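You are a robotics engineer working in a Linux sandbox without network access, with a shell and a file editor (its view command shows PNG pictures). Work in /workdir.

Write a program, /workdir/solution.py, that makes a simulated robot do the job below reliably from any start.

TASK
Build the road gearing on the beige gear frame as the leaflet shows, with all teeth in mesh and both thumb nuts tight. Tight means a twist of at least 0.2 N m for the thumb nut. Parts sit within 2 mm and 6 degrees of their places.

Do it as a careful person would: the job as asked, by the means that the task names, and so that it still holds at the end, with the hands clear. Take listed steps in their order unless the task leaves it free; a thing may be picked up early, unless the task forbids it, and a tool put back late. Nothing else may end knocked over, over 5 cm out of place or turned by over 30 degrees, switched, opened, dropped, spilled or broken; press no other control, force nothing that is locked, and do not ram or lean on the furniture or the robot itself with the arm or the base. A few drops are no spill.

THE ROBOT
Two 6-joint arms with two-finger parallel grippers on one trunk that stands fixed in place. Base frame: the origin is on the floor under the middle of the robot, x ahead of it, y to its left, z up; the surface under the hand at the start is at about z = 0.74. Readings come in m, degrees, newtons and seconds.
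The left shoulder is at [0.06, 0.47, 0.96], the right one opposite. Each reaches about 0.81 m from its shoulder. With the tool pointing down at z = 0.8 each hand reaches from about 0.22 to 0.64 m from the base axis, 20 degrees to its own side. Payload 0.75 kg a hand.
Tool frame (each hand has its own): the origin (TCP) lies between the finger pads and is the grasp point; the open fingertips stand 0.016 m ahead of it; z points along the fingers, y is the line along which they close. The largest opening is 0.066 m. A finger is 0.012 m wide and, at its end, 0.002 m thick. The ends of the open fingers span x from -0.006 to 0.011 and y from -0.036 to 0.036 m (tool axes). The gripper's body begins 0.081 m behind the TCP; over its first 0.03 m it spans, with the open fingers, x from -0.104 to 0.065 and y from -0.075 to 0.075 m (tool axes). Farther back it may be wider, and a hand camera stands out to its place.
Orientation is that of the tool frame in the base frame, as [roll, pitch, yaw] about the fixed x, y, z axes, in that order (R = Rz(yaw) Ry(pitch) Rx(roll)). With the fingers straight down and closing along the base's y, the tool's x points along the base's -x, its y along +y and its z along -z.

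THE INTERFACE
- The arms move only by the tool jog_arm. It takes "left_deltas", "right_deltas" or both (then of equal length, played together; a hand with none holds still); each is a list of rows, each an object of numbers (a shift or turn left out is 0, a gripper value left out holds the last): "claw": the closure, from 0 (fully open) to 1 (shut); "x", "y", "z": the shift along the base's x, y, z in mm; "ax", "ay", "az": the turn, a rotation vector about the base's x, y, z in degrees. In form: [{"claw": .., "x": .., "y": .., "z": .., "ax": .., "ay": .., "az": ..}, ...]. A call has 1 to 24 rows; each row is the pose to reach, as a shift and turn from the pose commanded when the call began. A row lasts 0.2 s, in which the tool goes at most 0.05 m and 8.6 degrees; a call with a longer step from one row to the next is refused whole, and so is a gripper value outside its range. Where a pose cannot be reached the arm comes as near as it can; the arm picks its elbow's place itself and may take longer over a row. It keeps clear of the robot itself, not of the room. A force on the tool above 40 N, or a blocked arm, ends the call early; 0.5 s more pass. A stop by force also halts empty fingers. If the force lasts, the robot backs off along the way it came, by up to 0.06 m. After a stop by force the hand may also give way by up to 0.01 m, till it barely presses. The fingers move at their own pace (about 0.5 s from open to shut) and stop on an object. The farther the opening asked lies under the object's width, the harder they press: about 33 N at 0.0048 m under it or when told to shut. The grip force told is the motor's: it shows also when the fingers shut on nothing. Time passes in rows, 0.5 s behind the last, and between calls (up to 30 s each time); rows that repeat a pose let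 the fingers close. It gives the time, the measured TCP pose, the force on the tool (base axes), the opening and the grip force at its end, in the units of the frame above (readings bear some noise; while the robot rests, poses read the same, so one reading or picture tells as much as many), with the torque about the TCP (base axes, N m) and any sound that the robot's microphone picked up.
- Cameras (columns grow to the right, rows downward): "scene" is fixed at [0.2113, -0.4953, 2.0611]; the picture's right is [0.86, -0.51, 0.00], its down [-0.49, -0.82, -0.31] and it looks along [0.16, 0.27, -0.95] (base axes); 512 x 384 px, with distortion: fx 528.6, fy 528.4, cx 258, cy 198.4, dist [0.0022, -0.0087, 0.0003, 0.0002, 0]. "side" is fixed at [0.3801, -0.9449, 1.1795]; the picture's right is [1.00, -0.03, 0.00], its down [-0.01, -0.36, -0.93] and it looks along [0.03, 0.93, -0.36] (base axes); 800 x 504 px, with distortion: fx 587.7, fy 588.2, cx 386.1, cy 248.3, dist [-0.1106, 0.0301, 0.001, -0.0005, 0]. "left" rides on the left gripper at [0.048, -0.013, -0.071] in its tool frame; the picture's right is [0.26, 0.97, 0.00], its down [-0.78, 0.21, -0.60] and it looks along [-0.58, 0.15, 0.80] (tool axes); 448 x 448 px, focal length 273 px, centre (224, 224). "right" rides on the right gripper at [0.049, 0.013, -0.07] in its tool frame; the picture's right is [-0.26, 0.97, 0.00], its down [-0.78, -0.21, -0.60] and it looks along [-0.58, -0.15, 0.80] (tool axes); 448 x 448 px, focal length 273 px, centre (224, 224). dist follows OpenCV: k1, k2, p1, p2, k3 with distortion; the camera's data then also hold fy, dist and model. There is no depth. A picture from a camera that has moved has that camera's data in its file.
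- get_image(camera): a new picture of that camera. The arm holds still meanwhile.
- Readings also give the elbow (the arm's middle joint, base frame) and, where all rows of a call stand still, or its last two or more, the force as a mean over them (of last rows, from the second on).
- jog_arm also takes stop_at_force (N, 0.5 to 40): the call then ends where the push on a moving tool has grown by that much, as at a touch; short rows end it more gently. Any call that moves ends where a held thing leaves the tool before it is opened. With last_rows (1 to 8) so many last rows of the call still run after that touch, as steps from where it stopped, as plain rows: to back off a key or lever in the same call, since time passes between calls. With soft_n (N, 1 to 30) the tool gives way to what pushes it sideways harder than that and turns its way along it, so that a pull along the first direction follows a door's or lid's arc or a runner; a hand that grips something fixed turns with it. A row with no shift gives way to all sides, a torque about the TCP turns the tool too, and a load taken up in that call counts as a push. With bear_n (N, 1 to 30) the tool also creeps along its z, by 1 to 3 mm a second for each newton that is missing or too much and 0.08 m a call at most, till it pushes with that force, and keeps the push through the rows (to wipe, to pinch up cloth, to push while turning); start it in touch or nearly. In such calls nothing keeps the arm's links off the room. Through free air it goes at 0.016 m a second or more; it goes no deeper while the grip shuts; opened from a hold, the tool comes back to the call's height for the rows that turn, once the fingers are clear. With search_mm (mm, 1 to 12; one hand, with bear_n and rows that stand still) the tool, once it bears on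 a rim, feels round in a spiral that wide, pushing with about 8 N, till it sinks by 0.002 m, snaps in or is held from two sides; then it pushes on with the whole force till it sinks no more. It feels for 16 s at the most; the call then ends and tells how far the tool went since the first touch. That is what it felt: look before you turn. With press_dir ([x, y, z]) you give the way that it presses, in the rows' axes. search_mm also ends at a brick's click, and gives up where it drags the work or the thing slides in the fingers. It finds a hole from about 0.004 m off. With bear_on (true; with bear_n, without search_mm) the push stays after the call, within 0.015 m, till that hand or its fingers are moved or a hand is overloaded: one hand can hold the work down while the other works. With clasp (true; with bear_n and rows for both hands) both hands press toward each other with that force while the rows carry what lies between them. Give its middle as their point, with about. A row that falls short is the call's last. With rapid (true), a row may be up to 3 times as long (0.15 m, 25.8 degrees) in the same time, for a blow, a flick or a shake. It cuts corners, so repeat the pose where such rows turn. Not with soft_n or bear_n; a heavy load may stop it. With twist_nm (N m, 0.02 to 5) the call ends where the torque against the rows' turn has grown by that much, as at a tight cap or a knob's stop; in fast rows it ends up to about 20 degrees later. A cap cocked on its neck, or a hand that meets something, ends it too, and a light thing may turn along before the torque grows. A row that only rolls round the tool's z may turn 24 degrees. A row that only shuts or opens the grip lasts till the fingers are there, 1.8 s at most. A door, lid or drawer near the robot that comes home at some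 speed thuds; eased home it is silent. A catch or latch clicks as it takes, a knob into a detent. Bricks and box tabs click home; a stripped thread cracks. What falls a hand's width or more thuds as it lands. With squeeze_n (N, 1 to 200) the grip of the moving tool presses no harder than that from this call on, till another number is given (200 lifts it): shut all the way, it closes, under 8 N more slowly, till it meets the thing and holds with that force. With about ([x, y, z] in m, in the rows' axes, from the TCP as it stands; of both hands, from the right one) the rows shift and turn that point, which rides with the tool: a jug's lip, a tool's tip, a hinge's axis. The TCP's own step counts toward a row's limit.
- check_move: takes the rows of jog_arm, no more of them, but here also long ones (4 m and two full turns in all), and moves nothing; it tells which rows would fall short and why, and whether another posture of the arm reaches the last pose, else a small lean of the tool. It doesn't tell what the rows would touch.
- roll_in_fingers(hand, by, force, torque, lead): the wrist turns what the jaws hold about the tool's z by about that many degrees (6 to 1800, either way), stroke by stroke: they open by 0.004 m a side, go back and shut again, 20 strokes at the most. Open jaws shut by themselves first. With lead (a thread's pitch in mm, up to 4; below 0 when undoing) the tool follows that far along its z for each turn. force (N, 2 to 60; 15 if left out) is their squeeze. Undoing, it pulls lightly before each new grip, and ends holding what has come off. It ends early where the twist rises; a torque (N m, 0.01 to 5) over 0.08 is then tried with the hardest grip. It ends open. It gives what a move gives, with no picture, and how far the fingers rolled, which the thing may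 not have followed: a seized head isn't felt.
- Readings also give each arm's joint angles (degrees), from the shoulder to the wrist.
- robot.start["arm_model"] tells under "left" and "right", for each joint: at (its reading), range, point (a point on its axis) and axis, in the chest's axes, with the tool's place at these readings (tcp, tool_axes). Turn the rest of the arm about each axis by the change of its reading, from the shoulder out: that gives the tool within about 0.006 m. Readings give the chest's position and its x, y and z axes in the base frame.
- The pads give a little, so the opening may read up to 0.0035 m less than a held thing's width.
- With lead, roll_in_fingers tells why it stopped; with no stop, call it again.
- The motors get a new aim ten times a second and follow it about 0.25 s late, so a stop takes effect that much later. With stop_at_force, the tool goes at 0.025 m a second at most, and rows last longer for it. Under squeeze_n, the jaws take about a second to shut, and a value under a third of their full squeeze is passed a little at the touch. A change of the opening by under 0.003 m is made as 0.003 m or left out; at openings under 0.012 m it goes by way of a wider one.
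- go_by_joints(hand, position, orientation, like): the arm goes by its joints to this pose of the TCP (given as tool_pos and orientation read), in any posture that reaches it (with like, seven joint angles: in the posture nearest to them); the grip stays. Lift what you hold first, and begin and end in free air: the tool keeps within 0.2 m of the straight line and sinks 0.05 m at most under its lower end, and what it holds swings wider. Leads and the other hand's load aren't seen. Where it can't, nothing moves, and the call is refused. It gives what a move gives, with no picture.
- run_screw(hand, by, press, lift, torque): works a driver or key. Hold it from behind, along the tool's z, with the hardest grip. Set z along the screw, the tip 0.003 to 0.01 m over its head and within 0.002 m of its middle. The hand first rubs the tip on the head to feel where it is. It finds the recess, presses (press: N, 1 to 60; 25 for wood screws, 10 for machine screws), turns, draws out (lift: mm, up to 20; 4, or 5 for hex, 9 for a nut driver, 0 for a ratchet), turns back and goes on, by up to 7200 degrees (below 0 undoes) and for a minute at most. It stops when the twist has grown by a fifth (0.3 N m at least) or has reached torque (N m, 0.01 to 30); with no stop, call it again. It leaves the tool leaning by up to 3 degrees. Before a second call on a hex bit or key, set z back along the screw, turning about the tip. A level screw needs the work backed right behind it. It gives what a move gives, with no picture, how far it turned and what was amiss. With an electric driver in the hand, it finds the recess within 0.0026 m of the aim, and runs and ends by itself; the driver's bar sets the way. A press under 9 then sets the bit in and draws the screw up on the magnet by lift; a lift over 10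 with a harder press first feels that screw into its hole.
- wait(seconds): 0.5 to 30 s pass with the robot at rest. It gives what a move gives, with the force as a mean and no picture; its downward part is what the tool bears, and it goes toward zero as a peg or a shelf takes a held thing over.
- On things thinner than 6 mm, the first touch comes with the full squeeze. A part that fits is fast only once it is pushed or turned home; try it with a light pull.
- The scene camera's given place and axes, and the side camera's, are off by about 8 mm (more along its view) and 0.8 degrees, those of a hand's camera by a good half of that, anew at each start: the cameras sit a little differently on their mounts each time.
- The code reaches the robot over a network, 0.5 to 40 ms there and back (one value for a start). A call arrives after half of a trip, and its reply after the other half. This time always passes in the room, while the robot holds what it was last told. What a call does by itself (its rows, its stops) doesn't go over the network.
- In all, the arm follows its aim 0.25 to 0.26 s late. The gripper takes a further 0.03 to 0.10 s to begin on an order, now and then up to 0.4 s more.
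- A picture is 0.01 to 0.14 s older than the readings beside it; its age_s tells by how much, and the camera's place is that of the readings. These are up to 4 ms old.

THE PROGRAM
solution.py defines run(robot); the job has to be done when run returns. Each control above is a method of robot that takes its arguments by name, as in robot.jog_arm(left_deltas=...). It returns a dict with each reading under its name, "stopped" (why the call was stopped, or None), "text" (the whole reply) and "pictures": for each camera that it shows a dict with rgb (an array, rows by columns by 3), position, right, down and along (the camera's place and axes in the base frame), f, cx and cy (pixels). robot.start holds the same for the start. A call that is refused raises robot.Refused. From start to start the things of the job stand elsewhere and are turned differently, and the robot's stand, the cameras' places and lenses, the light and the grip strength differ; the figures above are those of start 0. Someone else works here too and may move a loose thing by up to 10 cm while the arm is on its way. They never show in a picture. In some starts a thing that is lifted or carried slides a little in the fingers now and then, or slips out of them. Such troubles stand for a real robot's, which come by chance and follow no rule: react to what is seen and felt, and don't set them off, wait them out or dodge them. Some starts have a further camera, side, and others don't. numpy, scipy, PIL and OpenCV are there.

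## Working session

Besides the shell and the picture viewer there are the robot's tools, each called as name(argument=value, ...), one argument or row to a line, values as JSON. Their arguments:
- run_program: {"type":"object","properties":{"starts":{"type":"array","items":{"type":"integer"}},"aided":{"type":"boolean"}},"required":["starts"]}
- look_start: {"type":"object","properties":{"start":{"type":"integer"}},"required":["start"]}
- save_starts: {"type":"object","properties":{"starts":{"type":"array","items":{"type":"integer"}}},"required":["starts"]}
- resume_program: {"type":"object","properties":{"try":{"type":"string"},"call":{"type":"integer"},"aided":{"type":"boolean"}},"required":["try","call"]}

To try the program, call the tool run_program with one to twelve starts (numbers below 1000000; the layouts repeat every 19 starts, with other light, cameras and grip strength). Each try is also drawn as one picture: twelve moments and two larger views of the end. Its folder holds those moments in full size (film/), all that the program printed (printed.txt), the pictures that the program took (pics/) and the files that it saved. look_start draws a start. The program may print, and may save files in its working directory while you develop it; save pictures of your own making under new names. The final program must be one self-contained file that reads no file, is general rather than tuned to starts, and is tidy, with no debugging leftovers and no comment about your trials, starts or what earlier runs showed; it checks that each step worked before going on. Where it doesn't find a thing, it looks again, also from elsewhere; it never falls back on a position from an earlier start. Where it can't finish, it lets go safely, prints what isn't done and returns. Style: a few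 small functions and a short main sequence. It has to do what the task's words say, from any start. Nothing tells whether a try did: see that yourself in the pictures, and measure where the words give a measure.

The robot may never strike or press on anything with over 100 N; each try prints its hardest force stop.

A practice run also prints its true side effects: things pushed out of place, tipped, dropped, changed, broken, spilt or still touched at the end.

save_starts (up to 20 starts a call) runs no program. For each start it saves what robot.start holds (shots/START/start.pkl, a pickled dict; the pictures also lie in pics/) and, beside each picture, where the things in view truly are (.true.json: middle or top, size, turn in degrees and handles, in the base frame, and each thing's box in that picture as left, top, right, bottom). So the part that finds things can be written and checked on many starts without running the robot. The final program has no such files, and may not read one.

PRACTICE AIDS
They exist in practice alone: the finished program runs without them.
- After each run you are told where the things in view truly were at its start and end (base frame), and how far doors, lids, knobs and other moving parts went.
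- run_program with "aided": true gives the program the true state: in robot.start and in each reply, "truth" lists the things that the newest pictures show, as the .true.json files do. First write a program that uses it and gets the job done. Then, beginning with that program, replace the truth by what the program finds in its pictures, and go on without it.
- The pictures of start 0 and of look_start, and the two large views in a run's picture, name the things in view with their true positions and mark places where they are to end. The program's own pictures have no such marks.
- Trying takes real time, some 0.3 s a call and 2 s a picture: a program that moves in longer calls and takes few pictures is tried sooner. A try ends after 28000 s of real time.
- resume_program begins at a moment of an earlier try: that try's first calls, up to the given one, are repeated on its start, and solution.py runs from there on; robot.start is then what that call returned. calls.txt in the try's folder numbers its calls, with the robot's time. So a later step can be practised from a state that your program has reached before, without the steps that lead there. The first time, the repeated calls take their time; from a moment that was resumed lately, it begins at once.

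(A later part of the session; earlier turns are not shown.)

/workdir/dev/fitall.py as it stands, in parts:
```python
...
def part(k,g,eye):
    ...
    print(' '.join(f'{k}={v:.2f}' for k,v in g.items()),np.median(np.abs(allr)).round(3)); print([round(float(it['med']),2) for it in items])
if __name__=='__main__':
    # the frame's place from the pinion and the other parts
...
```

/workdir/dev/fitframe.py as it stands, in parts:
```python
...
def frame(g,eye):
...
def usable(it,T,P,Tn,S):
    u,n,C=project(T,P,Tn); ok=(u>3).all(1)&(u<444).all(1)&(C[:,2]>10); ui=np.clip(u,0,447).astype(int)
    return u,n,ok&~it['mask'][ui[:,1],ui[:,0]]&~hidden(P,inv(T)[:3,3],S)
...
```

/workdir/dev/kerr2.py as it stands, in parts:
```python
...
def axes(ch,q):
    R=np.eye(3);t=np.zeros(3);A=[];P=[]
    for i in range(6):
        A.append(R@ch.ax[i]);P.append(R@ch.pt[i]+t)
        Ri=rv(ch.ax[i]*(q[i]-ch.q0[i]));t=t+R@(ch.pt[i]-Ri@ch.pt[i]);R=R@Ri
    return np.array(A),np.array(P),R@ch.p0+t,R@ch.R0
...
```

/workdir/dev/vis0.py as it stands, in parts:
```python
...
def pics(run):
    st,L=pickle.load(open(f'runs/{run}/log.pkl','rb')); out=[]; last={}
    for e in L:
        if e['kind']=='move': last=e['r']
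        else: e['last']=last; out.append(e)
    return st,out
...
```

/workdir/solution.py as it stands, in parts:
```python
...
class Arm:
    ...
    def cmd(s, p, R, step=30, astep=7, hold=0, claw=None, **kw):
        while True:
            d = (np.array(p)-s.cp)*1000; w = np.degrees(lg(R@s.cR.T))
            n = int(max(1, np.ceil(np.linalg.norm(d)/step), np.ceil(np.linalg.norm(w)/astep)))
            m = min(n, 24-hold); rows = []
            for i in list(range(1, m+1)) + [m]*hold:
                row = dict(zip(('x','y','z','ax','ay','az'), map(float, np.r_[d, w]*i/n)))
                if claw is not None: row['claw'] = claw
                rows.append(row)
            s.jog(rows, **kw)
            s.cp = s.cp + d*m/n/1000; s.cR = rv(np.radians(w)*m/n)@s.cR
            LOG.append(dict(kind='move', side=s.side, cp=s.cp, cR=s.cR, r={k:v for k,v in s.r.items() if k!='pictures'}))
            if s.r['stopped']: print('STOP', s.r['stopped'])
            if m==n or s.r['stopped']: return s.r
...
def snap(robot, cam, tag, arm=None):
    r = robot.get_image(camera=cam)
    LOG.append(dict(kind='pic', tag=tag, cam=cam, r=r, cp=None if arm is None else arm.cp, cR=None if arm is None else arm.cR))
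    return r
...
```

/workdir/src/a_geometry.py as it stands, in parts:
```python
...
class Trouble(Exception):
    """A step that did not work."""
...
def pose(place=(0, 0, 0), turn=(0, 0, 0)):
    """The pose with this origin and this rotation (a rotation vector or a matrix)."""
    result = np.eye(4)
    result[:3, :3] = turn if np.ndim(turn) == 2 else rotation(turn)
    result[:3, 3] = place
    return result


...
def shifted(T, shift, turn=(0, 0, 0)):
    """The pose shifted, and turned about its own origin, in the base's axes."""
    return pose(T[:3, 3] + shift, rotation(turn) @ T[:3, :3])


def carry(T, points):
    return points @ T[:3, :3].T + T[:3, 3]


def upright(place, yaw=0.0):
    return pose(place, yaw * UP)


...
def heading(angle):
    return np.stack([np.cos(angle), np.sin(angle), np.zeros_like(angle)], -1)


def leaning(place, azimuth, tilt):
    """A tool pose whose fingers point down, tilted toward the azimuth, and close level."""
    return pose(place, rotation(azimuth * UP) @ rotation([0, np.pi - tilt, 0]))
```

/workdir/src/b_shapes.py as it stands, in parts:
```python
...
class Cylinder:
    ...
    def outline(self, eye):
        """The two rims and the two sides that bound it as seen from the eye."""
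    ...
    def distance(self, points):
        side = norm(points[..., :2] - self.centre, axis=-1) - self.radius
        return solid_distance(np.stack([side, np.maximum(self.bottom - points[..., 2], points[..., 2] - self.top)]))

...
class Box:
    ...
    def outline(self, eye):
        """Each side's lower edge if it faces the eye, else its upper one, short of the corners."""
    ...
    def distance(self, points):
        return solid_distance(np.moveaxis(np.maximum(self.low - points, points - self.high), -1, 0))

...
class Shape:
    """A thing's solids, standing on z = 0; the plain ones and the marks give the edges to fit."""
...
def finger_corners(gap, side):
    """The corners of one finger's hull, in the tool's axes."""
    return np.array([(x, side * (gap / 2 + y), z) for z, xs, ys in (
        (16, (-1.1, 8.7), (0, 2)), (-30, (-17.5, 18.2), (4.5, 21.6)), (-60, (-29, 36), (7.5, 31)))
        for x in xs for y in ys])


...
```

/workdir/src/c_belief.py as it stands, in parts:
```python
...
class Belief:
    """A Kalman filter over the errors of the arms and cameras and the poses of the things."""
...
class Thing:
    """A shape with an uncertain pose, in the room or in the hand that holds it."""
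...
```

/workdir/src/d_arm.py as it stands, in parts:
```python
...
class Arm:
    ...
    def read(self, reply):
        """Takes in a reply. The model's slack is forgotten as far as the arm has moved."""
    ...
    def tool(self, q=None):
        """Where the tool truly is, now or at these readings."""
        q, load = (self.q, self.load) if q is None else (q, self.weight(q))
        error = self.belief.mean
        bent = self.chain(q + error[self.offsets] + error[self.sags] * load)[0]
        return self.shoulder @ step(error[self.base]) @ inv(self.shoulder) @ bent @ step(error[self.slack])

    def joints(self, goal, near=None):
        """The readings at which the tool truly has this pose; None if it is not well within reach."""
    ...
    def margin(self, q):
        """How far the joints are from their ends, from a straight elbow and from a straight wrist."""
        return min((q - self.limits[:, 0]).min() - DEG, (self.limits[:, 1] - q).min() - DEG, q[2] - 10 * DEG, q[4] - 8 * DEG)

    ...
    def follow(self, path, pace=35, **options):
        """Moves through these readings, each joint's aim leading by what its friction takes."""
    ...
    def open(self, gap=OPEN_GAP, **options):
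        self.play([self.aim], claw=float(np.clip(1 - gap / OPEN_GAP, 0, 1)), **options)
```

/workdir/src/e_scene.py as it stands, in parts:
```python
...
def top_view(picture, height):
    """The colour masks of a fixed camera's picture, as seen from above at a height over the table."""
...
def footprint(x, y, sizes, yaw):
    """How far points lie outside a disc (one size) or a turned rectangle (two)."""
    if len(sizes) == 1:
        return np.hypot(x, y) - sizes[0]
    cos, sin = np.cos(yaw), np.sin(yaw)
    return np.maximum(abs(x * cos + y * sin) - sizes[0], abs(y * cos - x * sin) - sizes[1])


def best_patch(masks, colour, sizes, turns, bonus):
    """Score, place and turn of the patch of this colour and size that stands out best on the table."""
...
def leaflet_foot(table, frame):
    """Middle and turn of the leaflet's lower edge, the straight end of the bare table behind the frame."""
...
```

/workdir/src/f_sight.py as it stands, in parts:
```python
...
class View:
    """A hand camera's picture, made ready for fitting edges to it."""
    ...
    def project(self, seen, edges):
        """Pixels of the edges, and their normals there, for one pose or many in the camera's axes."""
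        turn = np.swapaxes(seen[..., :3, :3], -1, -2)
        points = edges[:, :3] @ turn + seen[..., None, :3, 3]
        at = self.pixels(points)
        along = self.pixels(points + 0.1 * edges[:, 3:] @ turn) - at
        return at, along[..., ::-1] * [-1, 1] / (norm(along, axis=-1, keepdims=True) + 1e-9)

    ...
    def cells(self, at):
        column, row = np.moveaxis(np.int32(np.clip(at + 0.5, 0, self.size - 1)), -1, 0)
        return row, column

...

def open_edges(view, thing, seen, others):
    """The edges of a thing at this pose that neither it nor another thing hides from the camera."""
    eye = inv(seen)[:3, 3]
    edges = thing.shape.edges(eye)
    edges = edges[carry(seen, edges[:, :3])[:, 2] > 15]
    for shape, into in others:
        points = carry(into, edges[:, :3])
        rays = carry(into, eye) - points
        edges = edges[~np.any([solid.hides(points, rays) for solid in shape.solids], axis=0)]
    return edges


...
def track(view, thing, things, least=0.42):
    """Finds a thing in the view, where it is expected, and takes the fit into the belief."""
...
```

```bash
cd /workdir; df -h . | tail -1; ls runs/004_start4/pics | head -5; ls runs/004_start4/pics | wc -l;  du -sh runs/004_start4/*; head -5 runs/004_start4/calls.txt | cut -c1-300
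cat > src/g_bench.py <<'E'
# ---------------------------------------------------------------- the bench

BAR_REST = Shape([], [Box((-23, -76, 0), (23, 76, 18))] + [Box((-23, y - 6, 0), (23, y + 6, 24)) for y in (-50, 50)])
LEAFLET = Shape([], [Box((0, -250, -20), (200, 250, 310))])
STAND = Shape([], [Box((-400, -900, -100), (195, 900, 115))])
FLOOR = Shape([], [Box((-900, -1500, -50), (1500, 1500, 0))])


def hand_points(gap):
    """Points on the fingers, on the camera and on the near end of the gripper, in the tool's axes."""
    points = []
    for side in (1, -1):
        corner = finger_corners(gap, side).reshape(3, 4, 3)
        corner = np.concatenate([corner, (corner + corner[:, [2, 0, 3, 1]]) / 2], 1)
        points += [np.linspace(corner[0], corner[1], 10), np.linspace(corner[1], corner[2], 4)]
    points.append(np.stack(np.meshgrid((44, 56, 68), (-26, -13, 0, 13, 26), (-68, -80, -92)), -1))
    points.append(np.stack(np.meshgrid((-30, 0, 30), np.linspace(-75, 75, 7), -81), -1))
    points.append(np.stack(np.meshgrid((-106, -70), (-25, 0, 25), (-81, -120)), -1))
    return np.vstack([part.reshape(-1, 3) for part in points])


class Bench:
    """The robot and all that it knows of the things before it."""

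    def __init__(self, robot):
        self.robot, self.belief = robot, Belief()
        self.arms = [Arm(robot, self.belief, side) for side in ("left", "right")]
        self.scene = self.belief.add([15, 15, DEG, 0.012])
        self.things = [Thing(self.belief, name, SHAPES[name]) for name in [*LOOKS, "thumb nut"]]
        self.frame, self.bar = self.things[:2]
        self.fixtures = {"table": (FLOOR, upright(TABLE * UP)), "stand": (STAND, upright(TABLE * UP))}

    def named(self, name):
        return next(thing for thing in self.things if thing.name == name and thing.state != "fitted")

    def known(self):
        return [thing for thing in self.things if thing.state != "unseen"]

    def from_scene(self, place, yaw, height=0.0):
        """The pose for a place that the scene camera gives, and how it depends on that camera's errors."""
        x, y = place - (450, 0)
        mixture = np.array([[1, 0, -y, x], [0, 1, x, y], [0, 0, 1, 0]])
        error = mixture @ self.belief.mean[self.scene]
        found = upright(np.r_[place - error[:2], TABLE + height], yaw - error[2])
        slope = np.zeros((6, len(self.belief.mean)))
        slope[:2, self.scene], slope[5, self.scene] = -found[:2, :2].T @ mixture[:2], -mixture[2]
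        return found, slope

    def survey(self):
        """Finds the frame, once, and every loose part in a picture of the scene camera."""
        picture = self.robot.get_image(camera="scene")["pictures"]["scene"]
        views, bonus = {}, np.zeros_like(GRID_X)
        for thing in self.things:
            colour, height, sizes, turns = LOOKS[thing.name]
            if thing.state in ("unseen", "lying"):
                if height not in views:
                    views[height] = top_view(picture, height)
                score, place, yaw = best_patch(views[height], colour, sizes, turns, bonus)
                thing.state = "lying" if score > 0.42 else "unseen"
                if thing.state == "lying":
                    self.note(thing, place, yaw, picture)
                    bonus[footprint(GRID_X - place[0], GRID_Y - place[1], sizes, yaw) < 4] = -9
            if thing is self.frame:
                if thing.state == "unseen":
                    return
                x, y = GRID_X - self.frame_patch[0], GRID_Y - self.frame_patch[1]
                bonus -= 9 * (footprint(x, y, sizes, 0) < 0) + np.maximum(np.hypot(x, y) - 450, 0) / 150

    def note(self, thing, place, yaw, picture):
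        """Takes in where the scene camera shows a thing."""
        found, slope = self.from_scene(place, yaw, 18 * (thing is self.bar))
        if thing is self.frame:
            thing.set(found @ pose((0, 11.85, 0)), six((3, 3, 0.1), (0.02, 0.02, 1)), slope=slope)
            thing.state, self.frame_patch = "fitted", place
            foot = self.from_scene(*leaflet_foot(top_view(picture, 0)["table"], place))[0]
            self.fixtures["leaflet"] = (LEAFLET, foot @ pose((-4, 0, 0), (0, 20 * DEG, 0)))
        elif thing is self.bar:
            thing.set(found, six((3, 3, 0.4), (0.2, 0.3, 2)), slope=slope)
        else:
            thing.set(found, six((3, 3, 0.3), (0.3, 0.3, 1 + thing.shape.period / DEG / 2)), slope=slope)
        if thing is self.bar:
            self.fixtures["rest"] = (BAR_REST, shifted(found, -18 * UP))

    def obstacles(self, but=()):
        """The shapes that stand in the room, each with the way from the room into its own axes."""
        standing = [(thing.shape, thing.pose) for thing in self.known() if not thing.holder and thing not in but]
        standing += [fixture for name, fixture in self.fixtures.items() if name not in but]
        return [(shape, inv(place)) for shape, place in standing]

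    def look(self, arm, *wanted):
        """Fits these things to a new picture of the arm's camera; tells whether each was found."""
        view = View(arm)
        return [track(view, thing, self.known()) for thing in wanted]


def clearance(points, obstacles):
    """The least distance of these points from the obstacles."""
    return min(solid.distance(local).min() for shape, into in obstacles
               for local in [carry(into, points)] for solid in shape.solids)


E
cat > dev/rec.py <<'E'


# ================= development only
import pickle, traceback, time
class Recorder:
    def __init__(s, robot): s._r, s.start, s.Refused, s.log = robot, robot.start, robot.Refused, []
    def __getattr__(s, name):
        def call(**kw):
            try: r = getattr(s._r, name)(**kw)
            except s.Refused as e:
                s.log.append((name, kw, ('refused', str(e)))); raise
            c = {k: v for k, v in r.items() if k != 'pictures'}
            c['pictures'] = {k: dict(p, rgb=cv2.imencode('.png', p['rgb'])[1]) for k, p in (r.get('pictures') or {}).items()}
            s.log.append((name, kw, c)); return r
        return call
_run = run
def run(robot):
    if hasattr(robot, 'replaying'): return _run(robot)
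    rec = Recorder(robot)
    try: _run(rec)
    except Exception: print(traceback.format_exc()[-900:])
    pickle.dump((robot.start, rec.log), open('log.pkl', 'wb'))
E
cat > dev/build.sh <<'E'
#!/bin/bash
# usage: build.sh [extra files]  -> solution.py with the recorder
cd /workdir; cat src/[a-y]_*.py "$@" dev/rec.py > solution.py; python -m py_compile solution.py
E
chmod +x dev/build.sh
cat > dev/replay.py <<'E'
"""replay.py RUN [source]: runs the source on the recorded replies; keeps every fit for drawing."""
import sys,pickle,glob,os,time,io,contextlib
import numpy as np, cv2
np.set_printoptions(precision=2,suppress=True,linewidth=200)
class End(BaseException): pass
class Fake:
    replaying=True
    class Refused(Exception): pass
    def __init__(s,run):
        s.start,s.log=pickle.load(open(f'{run}/log.pkl','rb')); s.i=0
    def __getattr__(s,name):
        def call(**kw):
            if s.i>=len(s.log): raise End('end of log')
            n,k,r=s.log[s.i]
            if n!=name or (name=='jog_arm' and set(k)!=set(kw)) or (name=='get_image' and k!=kw): raise End(f'diverged at {s.i}: {n} {list(k)} vs {name} {list(kw)}')
            s.i+=1
            if isinstance(r,tuple): raise s.Refused(r[1])
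            return dict(r,pictures={c:dict(p,rgb=cv2.imdecode(p['rgb'],1)) for c,p in r['pictures'].items()})
        return call
def find(run):
    return run if os.path.isdir(run) else sorted(glob.glob(f'/workdir/runs/{run}*'))[-1]
def load(src):
    G={'__name__':'sol'}; exec(compile(open(src).read(),src,'exec'),G); return G
def replay(run,src=None,hook=None,quiet=False):
    run=find(run); G=load(src or f'{run}/solution.py'); robot=Fake(run); views=[]
    V=G['View']; init=V.__init__
    def init2(s,arm,*a,**k):
        init(s,arm,*a,**k); s.fits=[]; s.call=robot.i; views.append(s); s.rgb=cv2.imdecode(robot.log[robot.i-1][2]['pictures'][arm.side]['rgb'],1); s.gap=arm.gap; s.tool=arm.tool(); s.lens=arm.lens.local
        for v in views[:-1]: v.edginess=v.widened=v.usable=v.image=None
    V.__init__=init2
    tr=G['track']; rf=G['refine']; last=[]
    def rf2(*a,**k):
        r=rf(*a,**k); last.append(r); return r
    G['refine']=rf2
    def tr2(view,thing,things,*a,**k):
        inv=np.linalg.inv; lens=view.arm.lens; before=inv(lens.pose)@thing.pose; del last[:]
        others=[(o.shape,inv(o.pose)@thing.pose) for o in things]
        ok=tr(view,thing,things,*a,**k)
        f=max(last,key=lambda r:r[0]) if last else (0,before)
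        e=G['open_edges'](view,thing,f[1],others); at=view.project(f[1],e)[0]; at=at[view.usable[view.cells(at)]]
        e0=G['open_edges'](view,thing,before,others)
        view.fits.append(dict(name=thing.name,ok=ok,merit=f[0],at=at,at0=view.project(before,e0)[0],seen=f[1],shift=G['as_six'](inv(before)@f[1]),held=thing.holder is not None,others=others,thing=thing,local=thing.local))
        return ok
    G['track']=tr2
    if hook: hook(G,robot)
    with contextlib.redirect_stdout(io.StringIO()) if quiet else contextlib.nullcontext():
        try: G['run'](robot)
        except End as e: print('**',e)
    return G,robot,views
def draw(v,k,sc=1,crop=None,dots=True):
    im=cv2.resize(v.rgb,None,fx=sc,fy=sc,interpolation=cv2.INTER_CUBIC)
    for f in v.fits if dots else []:
        for p in f['at']: cv2.circle(im,tuple(((p+.5)*sc*16-8).astype(int).tolist()),12,(255,0,0) if f['ok'] else (255,0,255),-1,cv2.LINE_AA,4)
    im=im[::-1,::-1].copy()
    if crop: im=im[int(crop[1]*sc):int(crop[3]*sc),int(crop[0]*sc):int(crop[2]*sc)].copy()
    cv2.putText(im,f"{k} c{v.call} "+' '.join(f"{f['name'].split()[-1][:3]}{f['merit']:.2f}" for f in v.fits),(3,14),0,0.45,(0,255,0),1,cv2.LINE_AA)
    return im
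def mont(L,n,out='/workdir/v/a.png'):
    L=list(L)
    while len(L)%n: L.append(np.zeros_like(L[0]))
    cv2.imwrite(out,np.vstack([np.hstack(L[i:i+n]) for i in range(0,len(L),n)])[...,::-1])
def table(views,idx=None):
    for k,v in enumerate(views):
        if idx is None or k in idx: print(k,'c%d'%v.call,v.arm.side[0],' | '.join(f"{f['name'].split()[-1][:4]}{'' if f['ok'] else ' FAIL'} {f['merit']:.2f} n{len(f['at'])} d{np.linalg.norm(f['shift'][:3]):.1f}/{np.degrees(np.linalg.norm(f['shift'][3:])):.1f}" for f in v.fits))
def keep(views,run):
    pickle.dump([dict(rgb=v.rgb,call=v.call,side=v.arm.side,gap=v.gap,tool=v.tool,lens=v.lens,fits=[{k:x for k,x in f.items() if k not in('others','thing')} for f in v.fits]) for v in views],open(f'{find(run)}/views.pkl','wb'))
if __name__=='__main__':
    G,robot,views=replay(sys.argv[1],sys.argv[2] if len(sys.argv)>2 else None); table(views); keep(views,sys.argv[1])
E
cat > dev/sv.py <<'E'
"""sv.py RUN scale ncols [crop=x0,y0,x1,y1] [plain] idx...: draws kept views"""
import sys; sys.path.insert(0,'/workdir/dev')
from replay import *
import types
V=[types.SimpleNamespace(**v) for v in pickle.load(open(find(sys.argv[1])+'/views.pkl','rb'))]
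idx=[];crop=None;dots=True
for s in sys.argv[4:]:
    if s.startswith('crop='): crop=list(map(int,s[5:].split(',')))
    elif s=='plain': dots=False
    elif '-' in s: a,b=s.split('-'); idx+=range(int(a),min(int(b)+1,len(V)))
    else: idx.append(int(s))
mont([draw(V[k],k,float(sys.argv[2]),crop,dots) for k in idx],int(sys.argv[3]))
E
```

```text
/dev/vda        252G  2.2G   80G   3% /
000_left.json
000_left.png
000_right.json
000_right.png
000_scene.json
96
4.0K	runs/004_start4/calls.txt
2.4M	runs/004_start4/film
1.2M	runs/004_start4/film.png
31M	runs/004_start4/log.pkl
16M	runs/004_start4/pics
4.0K	runs/004_start4/printed.txt
8.0K	runs/004_start4/solution.py
1 2.2 s jog_arm
2 4.1 s jog_arm
3 4.8 s jog_arm
4 4.8 s get_image
5 5.9 s jog_arm
```

```bash
cd /workdir; cat > src/h_moves.py <<'E'
# ---------------------------------------------------------------- getting about

def hull_points(shape):
    return np.vstack([solid.outline(np.array([1e3, 1e3, 1e3]))[::2, :3] for solid in shape.solids])


def moving_points(arm):
    """Points on the hand and on what it holds, in the tool's axes."""
    if arm.held:
        return np.vstack([hand_points(arm.gap), carry(arm.held.local, hull_points(arm.held.shape))])
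    return hand_points(arm.gap)


def travel(bench, arm, goal):
    """Goes to these readings by the joints, as high as it takes to keep clear of everything."""
    points, obstacles = moving_points(arm), bench.obstacles()

    def room(q):
        return clearance(carry(arm.tool(q), points), obstacles)
    needed, best = min(30, 0.8 * room(arm.q), 0.8 * room(goal)), (-np.inf, None)
    for first, second in sorted(np.ndindex(5, 5), key=sum):
        corners = [q - [0, 6 * DEG * lift, 0, 0, 0, 0] for q, lift in ((arm.q, first), (goal, second))]
        least = min(room(q) - min(30, needed + 100 * min(share, 1 - share))
                    for share, q in zip(np.linspace(0, 1, 25), np.linspace(*corners, 25)))
        if least > best[0]:
            best = (least, corners[not first:1 + bool(second)])
        if least >= 0:
            break
    arm.follow(best[1] + [goal])


def bearing(arm, point):
    """The azimuth of a point as seen from the arm's shoulder."""
    away = point - arm.shoulder[:3, 3]
    return np.arctan2(away[1], away[0])


def park(bench, arm):
    """Takes the arm out to its side, where it hides nothing from the scene camera."""
    azimuth = 35 * DEG * arm.outward
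    goal = arm.joints(leaning(arm.shoulder[:3, 3] + 260 * heading(azimuth) + 70 * UP, azimuth, 0))
    if abs(goal - arm.q).max() > 8 * DEG:
        travel(bench, arm, goal)


def go_to_view(bench, arm, point, distance, swing=0, tilt=0, ray=30, room=25):
    """Puts the camera at about this distance from a point, which then lies on the ray (degrees off the fingers)."""
    points, obstacles = moving_points(arm), bench.obstacles()
    toward = np.array([-np.sin(ray * DEG), 0.1 * arm.outward, np.cos(ray * DEG)])
    for more, farther in sorted(np.ndindex(6, 5), key=sum):
        tool = leaning(point, bearing(arm, point) + swing * DEG, (tilt + 7 * more) * DEG)
        tool = tool @ pose(-arm.lens.local[:3, 3] - (distance + 25 * farther) * toward)
        q = arm.joints(tool)
        if q is not None and arm.margin(q) > 3 * DEG and clearance(carry(tool, points), obstacles) > room:
            travel(bench, arm, q)
            return True
    return False


def calibrate(bench, arm):
    """Learns where the camera sits from the fingers, and the arm's errors from views of the frame."""
    middle, fingers, frames = carry(bench.frame.pose, 40 * UP), 0, 0
    for distance, swing, tilt, ray in ((280, 0, 20, 18), (210, -30, 15, 30), (190, 30, 30, 22), (200, 0, 0, 42),
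                                       (330, 20, 15, 15), (330, -20, 15, 15), (250, 0, 30, 12)):
        if (frames < 4 or fingers < 3) and go_to_view(bench, arm, middle, distance, swing, tilt, ray, 25 if frames else 60):
            for gap in (15, 40) if fingers < 3 else ():
                arm.open(gap)
                fingers += bench.look(arm, arm.fingers)[0]
            arm.open()
            found = bench.look(arm, arm.fingers, bench.frame)
            fingers, frames = fingers + found[0], frames + found[1]
    if frames < 2 or fingers < 2:
        raise Trouble(f"the {arm.side} camera does not find the frame or its own fingers")


E
cat > dev/x1.py <<'E'
def run(robot):
    bench = Bench(robot)
    for arm in bench.arms: park(bench, arm)
    bench.survey()
    for arm in bench.arms:
        calibrate(bench, arm)
        for thing in bench.things[1:]:
            p = thing.pose[:3, 3]
            if thing.state == 'lying' and p[1] * arm.outward > -60:
                go_to_view(bench, arm, p + 10 * UP, 170, 0, 5, 22)
                bench.look(arm, thing)
        park(bench, arm)
E
dev/build.sh dev/x1.py
```

```text
(no output)
```

run_program(
  starts=[0,9],
  aided=true,
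)

```text
start 0: the program ran to its end; ended at 88 s after 58 calls; force stops 0; side effects: none; picture: runs/007_start0/film.png
truly, at the start (base frame, m): crank pinion middle [0.449, -0.031, 0.759], turned -155.0 degrees; idler gear middle [0.514, 0.079, 0.759], turned -172.0 degrees; double gear middle [0.394, 0.151, 0.759], turned 166.0 degrees; shaft spacer middle [0.5, -0.332, 0.747], turned 101.0 degrees; final wheel middle [0.401, -0.364, 0.752], turned -38.0 degrees; bridge bar middle [0.364, -0.158, 0.762], turned -82.0 degrees; thumb nut middle [0.644, -0.405, 0.747], turned -86.0 degrees; thumb nut middle [0.455, -0.244, 0.747], turned 88.0 degrees; bar rest middle [0.364, -0.158, 0.749], turned -82.0 degrees
truly, at the end (base frame, m): crank pinion middle [0.449, -0.031, 0.759], turned -155.0 degrees; idler gear middle [0.514, 0.079, 0.759], turned -172.0 degrees; double gear middle [0.394, 0.151, 0.759], turned 166.0 degrees; shaft spacer middle [0.5, -0.332, 0.747], turned 101.0 degrees; final wheel middle [0.401, -0.364, 0.752], turned -38.0 degrees; bridge bar middle [0.364, -0.158, 0.762], turned -82.0 degrees; thumb nut middle [0.644, -0.405, 0.747], turned -86.0 degrees; thumb nut middle [0.455, -0.244, 0.747], turned 88.0 degrees

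start 9: the program ran to its end; ended at 90 s after 58 calls; force stops 0; side effects: none; picture: runs/007_start9/film.png
truly, at the start (base frame, m): crank pinion middle [0.497, -0.21, 0.759], turned -126.0 degrees; idler gear middle [0.506, 0.279, 0.759], turned -90.0 degrees; double gear middle [0.308, 0.362, 0.759], turned 103.0 degrees; shaft spacer middle [0.402, -0.04, 0.747], turned -62.0 degrees; final wheel middle [0.318, -0.209, 0.752], turned -83.0 degrees; bridge bar middle [0.297, 0.022, 0.762], turned -108.0 degrees; thumb nut middle [0.285, 0.224, 0.747], turned 145.0 degrees; thumb nut middle [0.607, -0.265, 0.747], turned 8.0 degrees; bar rest middle [0.297, 0.022, 0.749], turned -108.0 degrees
truly, at the end (base frame, m): crank pinion middle [0.497, -0.21, 0.759], turned -126.0 degrees; idler gear middle [0.506, 0.279, 0.759], turned -90.0 degrees; double gear middle [0.308, 0.362, 0.759], turned 103.0 degrees; shaft spacer middle [0.402, -0.04, 0.747], turned -62.0 degrees; final wheel middle [0.318, -0.209, 0.752], turned -83.0 degrees; bridge bar middle [0.297, 0.022, 0.762], turned -108.0 degrees; thumb nut middle [0.285, 0.224, 0.747], turned 145.0 degrees; thumb nut middle [0.607, -0.265, 0.747], turned 8.0 degrees; valve spindle middle [0.527, 0.578, 0.765], turned -90.0 degrees; spindle rest middle [0.526, 0.575, 0.753], turned -90.0 degrees
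```

```bash
cd /workdir; cat runs/007*/printed.txt; time python dev/replay.py 007_start0; python dev/replay.py 007_start9; python dev/sv.py 007_start0 0.9 5 0 2-10 13-22
```

```text
Traceback (most recent call last):
  File "/workdir/dev/replay.py", line 68, in <module>
    G,robot,views=replay(sys.argv[1],sys.argv[2] if len(sys.argv)>2 else None); table(views); keep(views,sys.argv[1])
                  ~~~~~~^^^^^^^^^^^^^^^^^^^^^^^^^^^^^^^^^^^^^^^^^^^^^^^^^^^^^^
  File "/workdir/dev/replay.py", line 25, in replay
    run=find(run); G=load(src or f'{run}/solution.py'); robot=Fake(run); views=[]
                                                              ~~~~^^^^^
  File "/workdir/dev/replay.py", line 10, in __init__
    s.start,s.log=pickle.load(open(f'{run}/log.pkl','rb')); s.i=0
                              ~~~~^^^^^^^^^^^^^^^^^^^^^^^
FileNotFoundError: [Errno 2] No such file or directory: '/workdir/runs/007_start0/log.pkl'

real	0m0.525s
user	0m0.632s
sys	0m0.067s
Traceback (most recent call last):
  File "/workdir/dev/replay.py", line 68, in <module>
    G,robot,views=replay(sys.argv[1],sys.argv[2] if len(sys.argv)>2 else None); table(views); keep(views,sys.argv[1])
                  ~~~~~~^^^^^^^^^^^^^^^^^^^^^^^^^^^^^^^^^^^^^^^^^^^^^^^^^^^^^^
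  File "/workdir/dev/replay.py", line 25, in replay
    run=find(run); G=load(src or f'{run}/solution.py'); robot=Fake(run); views=[]
                                                              ~~~~^^^^^
  File "/workdir/dev/replay.py", line 10, in __init__
    s.start,s.log=pickle.load(open(f'{run}/log.pkl','rb')); s.i=0
                              ~~~~^^^^^^^^^^^^^^^^^^^^^^^
FileNotFoundError: [Errno 2] No such file or directory: '/workdir/runs/007_start9/log.pkl'
Traceback (most recent call last):
  File "/workdir/dev/sv.py", line 5, in <module>
    V=[types.SimpleNamespace(**v) for v in pickle.load(open(find(sys.argv[1])+'/views.pkl','rb'))]
                                                       ~~~~^^^^^^^^^^^^^^^^^^^^^^^^^^^^^^^^^^^^^
FileNotFoundError: [Errno 2] No such file or directory: '/workdir/runs/007_start0/views.pkl'
```

View /workdir/v/a.png

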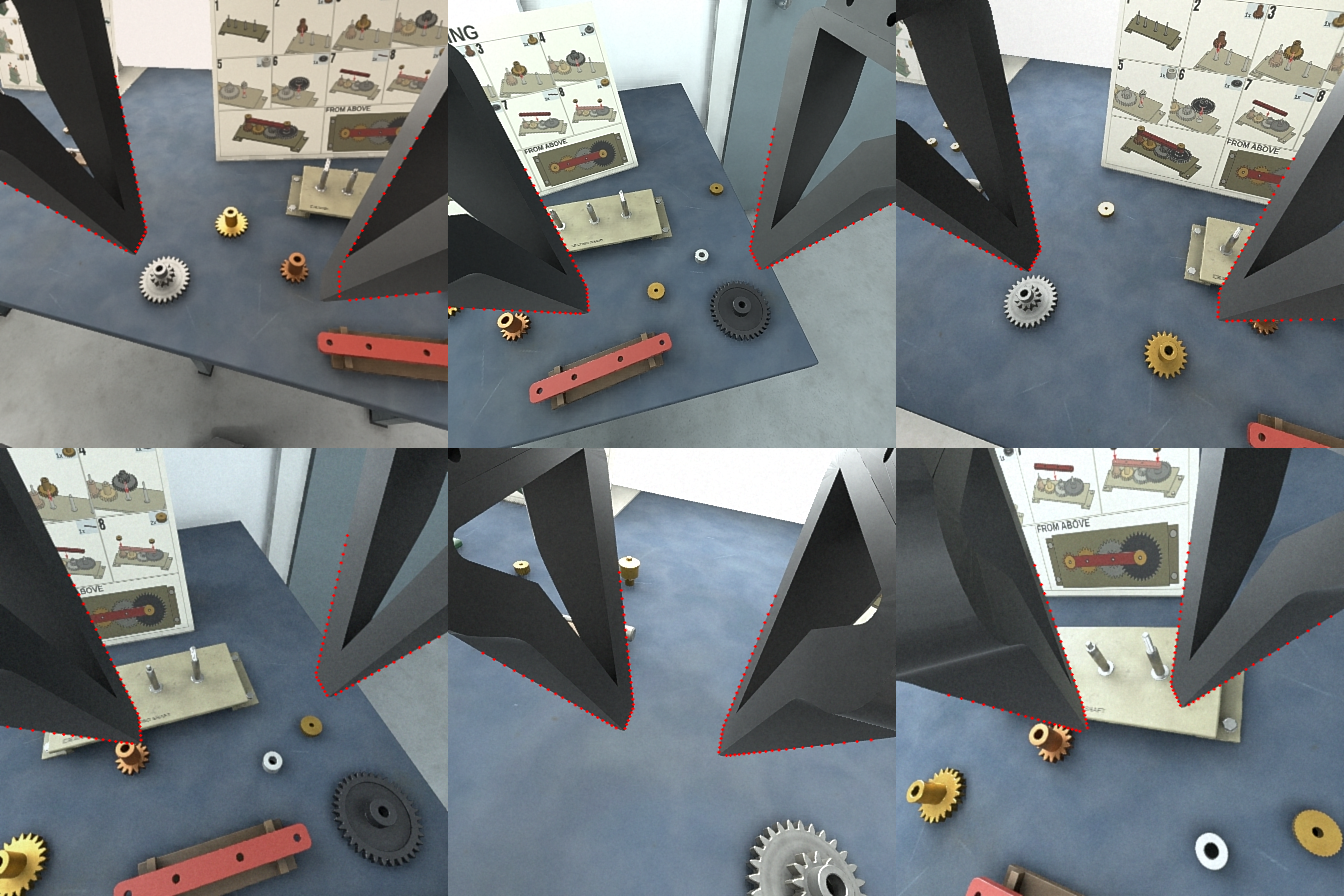

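```bash
cd /workdir; sed -i "s/if hasattr(robot, 'replaying'): return/if type(robot).__name__ == 'Fake': return/" dev/rec.py; dev/build.sh dev/x1.py
```

```text
(no output)
```

run_program(
  starts=[0,9],
  aided=true,
)

```text
start 0: the program ran to its end; ended at 86 s after 58 calls; force stops 0; side effects: none; picture: runs/008_start0/film.png
truly, at the start (base frame, m): crank pinion middle [0.449, -0.031, 0.759], turned -155.0 degrees; idler gear middle [0.514, 0.079, 0.759], turned -172.0 degrees; double gear middle [0.394, 0.151, 0.759], turned 166.0 degrees; shaft spacer middle [0.5, -0.332, 0.747], turned 101.0 degrees; final wheel middle [0.401, -0.364, 0.752], turned -38.0 degrees; bridge bar middle [0.364, -0.158, 0.762], turned -82.0 degrees; thumb nut middle [0.644, -0.405, 0.747], turned -86.0 degrees; thumb nut middle [0.455, -0.244, 0.747], turned 88.0 degrees; bar rest middle [0.364, -0.158, 0.749], turned -82.0 degrees
truly, at the end (base frame, m): crank pinion middle [0.449, -0.031, 0.759], turned -155.0 degrees; idler gear middle [0.514, 0.079, 0.759], turned -172.0 degrees; double gear middle [0.394, 0.151, 0.759], turned 166.0 degrees; shaft spacer middle [0.5, -0.332, 0.747], turned 101.0 degrees; final wheel middle [0.401, -0.364, 0.752], turned -38.0 degrees; bridge bar middle [0.364, -0.158, 0.762], turned -82.0 degrees; thumb nut middle [0.644, -0.405, 0.747], turned -86.0 degrees; thumb nut middle [0.455, -0.244, 0.747], turned 88.0 degrees

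start 9: the program ran to its end; ended at 90 s after 58 calls; force stops 0; side effects: none; picture: runs/008_start9/film.png
truly, at the start (base frame, m): crank pinion middle [0.497, -0.21, 0.759], turned -126.0 degrees; idler gear middle [0.506, 0.279, 0.759], turned -90.0 degrees; double gear middle [0.308, 0.362, 0.759], turned 103.0 degrees; shaft spacer middle [0.402, -0.04, 0.747], turned -62.0 degrees; final wheel middle [0.318, -0.209, 0.752], turned -83.0 degrees; bridge bar middle [0.297, 0.022, 0.762], turned -108.0 degrees; thumb nut middle [0.285, 0.224, 0.747], turned 145.0 degrees; thumb nut middle [0.607, -0.265, 0.747], turned 8.0 degrees; bar rest middle [0.297, 0.022, 0.749], turned -108.0 degrees
truly, at the end (base frame, m): crank pinion middle [0.556, -0.246, 0.759], turned -116.0 degrees; idler gear middle [0.506, 0.279, 0.759], turned -90.0 degrees; double gear middle [0.308, 0.362, 0.759], turned 103.0 degrees; shaft spacer middle [0.402, -0.04, 0.747], turned -62.0 degrees; final wheel middle [0.318, -0.209, 0.752], turned -83.0 degrees; bridge bar middle [0.297, 0.022, 0.762], turned -108.0 degrees; thumb nut middle [0.285, 0.224, 0.747], turned 145.0 degrees; thumb nut middle [0.607, -0.265, 0.747], turned 8.0 degrees; valve spindle middle [0.527, 0.578, 0.765], turned -90.0 degrees; spindle rest middle [0.526, 0.575, 0.753], turned -90.0 degrees
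```

```bash
cd /workdir; cat runs/008*/printed.txt; time python dev/replay.py 008_start0; python dev/replay.py 008_start9; python dev/sv.py 008_start0 0.9 5 0 2-10 13-22
```

```text
0 c8 l fing 0.77 n110 d7.3/1.0
1 c10 l fing 0.46 n108 d3.6/0.5
2 c12 l fing 0.62 n98 d2.7/0.2 | fram 0.67 n292 d26.6/3.9
3 c15 l fing 0.61 n98 d0.8/0.2 | fram 0.67 n290 d6.1/1.3
4 c18 l fing 0.65 n98 d0.1/0.0 | fram 0.69 n273 d5.2/1.6
5 c21 l fing 0.66 n98 d0.6/0.2 | fram 0.67 n272 d1.1/0.3
6 c23 l gear 0.83 n271 d7.3/76.3
7 c25 l gear 0.83 n165 d3.0/9.4
8 c27 l pini 0.82 n128 d2.4/0.4
9 c32 r fing 0.91 n110 d8.9/0.3
10 c34 r fing 0.93 n110 d0.2/0.3
11 c36 r fing 0.94 n105 d0.2/0.1 | fram 0.74 n290 d18.4/2.7
12 c39 r fing 0.90 n105 d0.0/0.0 | fram 0.78 n153 d0.7/0.4
13 c42 r fing 0.94 n105 d0.0/0.0 | fram 0.79 n267 d1.0/0.3
14 c45 r fing 0.93 n105 d0.0/0.0 | fram 0.77 n206 d0.7/0.3
15 c47 r bar 0.96 n91 d2.7/0.4
16 c49 r whee 0.79 n296 d3.1/16.3
17 c51 r pini 0.82 n127 d5.1/0.2
18 c53 r spac 0.93 n56 d1.2/0.3
19 c55 r nut 0.92 n55 d3.6/0.1
20 c57 r nut 0.91 n55 d1.9/0.3
0 c6 l fing 0.80 n110 d3.6/0.8
1 c8 l fing 0.47 n110 d4.0/0.4
2 c10 l fing 0.66 n104 d3.0/0.2 | fram 0.73 n290 d15.4/4.0
3 c13 l fing 0.69 n105 d1.0/0.2 | fram 0.68 n292 d0.9/0.4
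4 c16 l fing 0.77 n105 d0.5/0.1 | fram 0.79 n191 d1.6/0.3
5 c19 l fing 0.82 n105 d0.3/0.0 | fram 0.76 n214 d0.2/0.2
6 c21 l bar 0.93 n110 d3.2/0.2
7 c23 l gear 0.84 n271 d4.3/12.4
8 c25 l gear 0.87 n164 d3.1/17.3
9 c27 l spac 0.93 n56 d1.1/0.2
10 c29 l nut 0.91 n55 d1.1/0.3
11 c34 r fing 0.88 n110 d11.1/0.7
12 c36 r fing 0.90 n108 d1.1/0.1
13 c38 r fing 0.91 n101 d0.1/0.1 | fram 0.68 n281 d24.5/3.4
14 c41 r fing 0.88 n101 d0.1/0.0 | fram 0.66 n214 d0.4/0.3
15 c44 r fing 0.92 n101 d0.0/0.0 | fram 0.69 n266 d1.8/0.6
16 c47 r fing 0.86 n101 d0.0/0.0 | fram 0.68 n224 d0.5/0.1
17 c49 r bar 0.68 n105 d0.8/0.6
18 c51 r whee 0.66 n296 d2.1/2.0
19 c53 r pini FAIL 0.04 n128 d4.1/3.9
20 c55 r spac 0.83 n56 d0.1/0.2
21 c57 r nut 0.80 n55 d6.6/0.2
real	0m9.380s
user	0m13.885s
sys	0m0.179s
```

View /workdir/v/a.png

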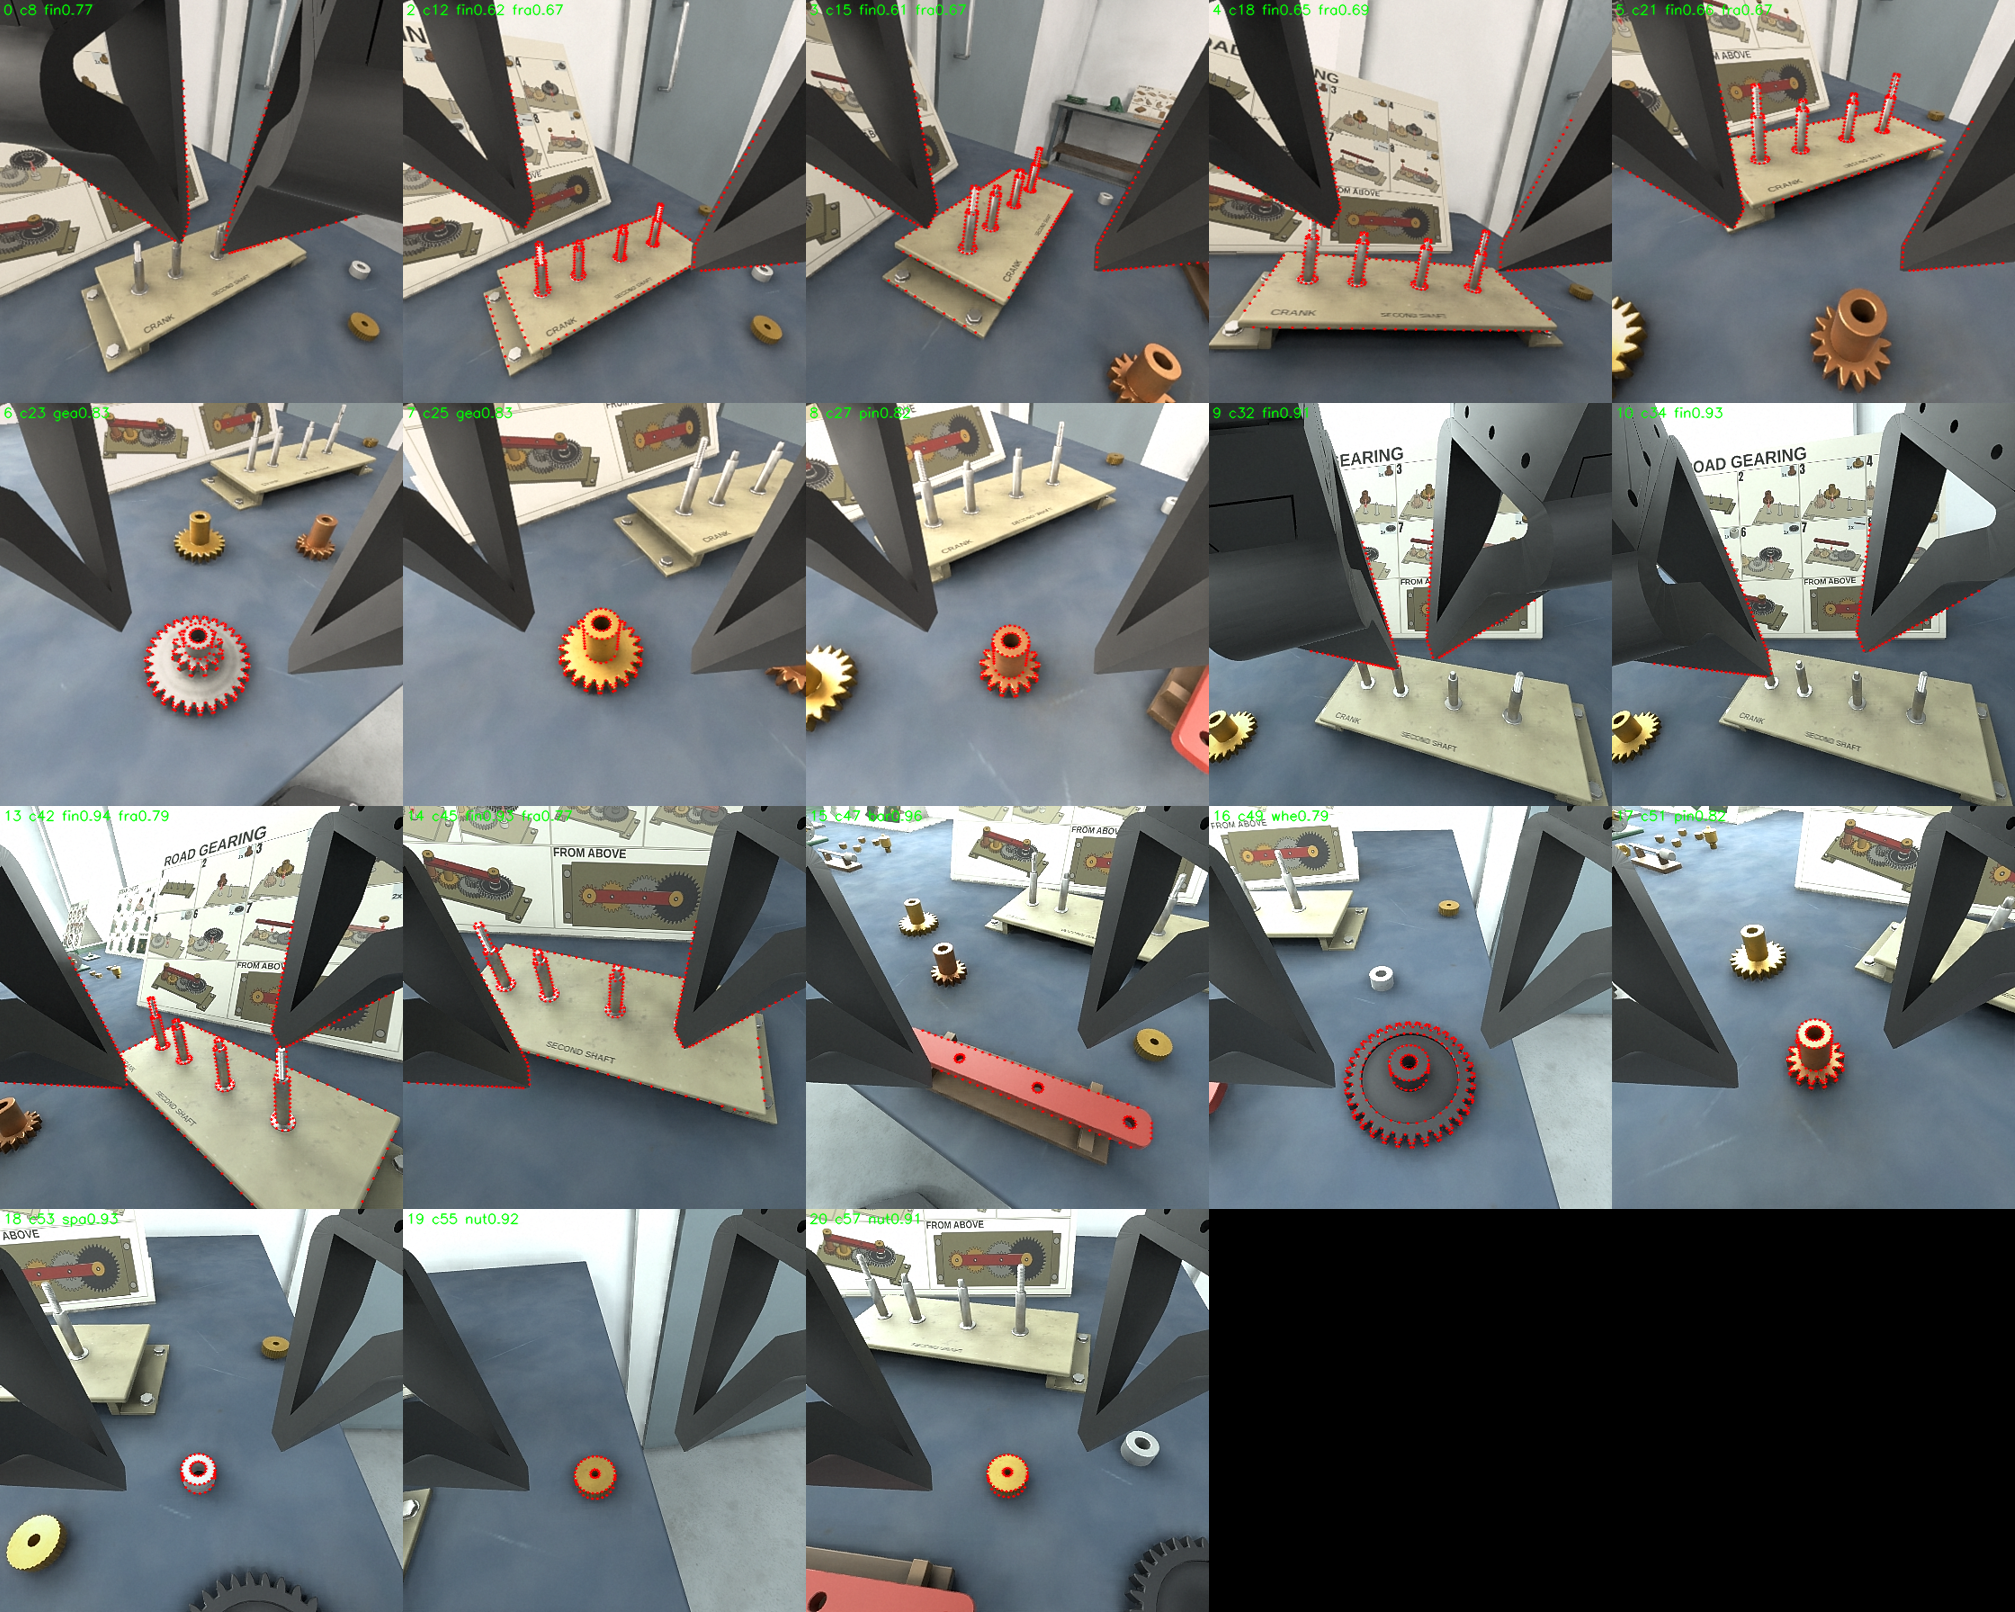

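```bash
cd /workdir; python dev/sv.py 008_start0 1.5 3 crop=0,40,448,340 0 1 2; cp v/a.png v/b.png;  python dev/sv.py 008_start9 1.5 3 crop=0,40,448,340 0 1 2; python -c "
import cv2,numpy as np
cv2.imwrite('v/a.png',np.vstack([cv2.imread('v/b.png'),cv2.imread('v/a.png')]))
import pickle
for r in ('008_start0','008_start9'):
  for v in pickle.load(open(f'runs/{r}/views.pkl','rb'))[:6]: print(round(v['gap'],1),v['lens'][:3,3].round(1),end='; ')
  print()
"
```

```text
15.0 [ 48.1 -12.4 -70. ]; 40.0 [ 45.7  -8.9 -63.5]; 66.0 [ 46.9  -9.9 -66.9]; 66.0 [ 47.7 -10.6 -68.8]; 66.0 [ 47.8 -10.6 -69.1]; 66.0 [ 47.8 -10.6 -69.2]; 
14.7 [ 47.2 -12.6 -70.2]; 39.8 [ 49.5  -9.8 -69. ]; 65.8 [ 51.1 -10.7 -72.8]; 65.8 [ 52.1 -11.2 -75.2]; 65.8 [ 52.4 -11.1 -75.9]; 65.8 [ 52.5 -11.  -76.4]; 
```

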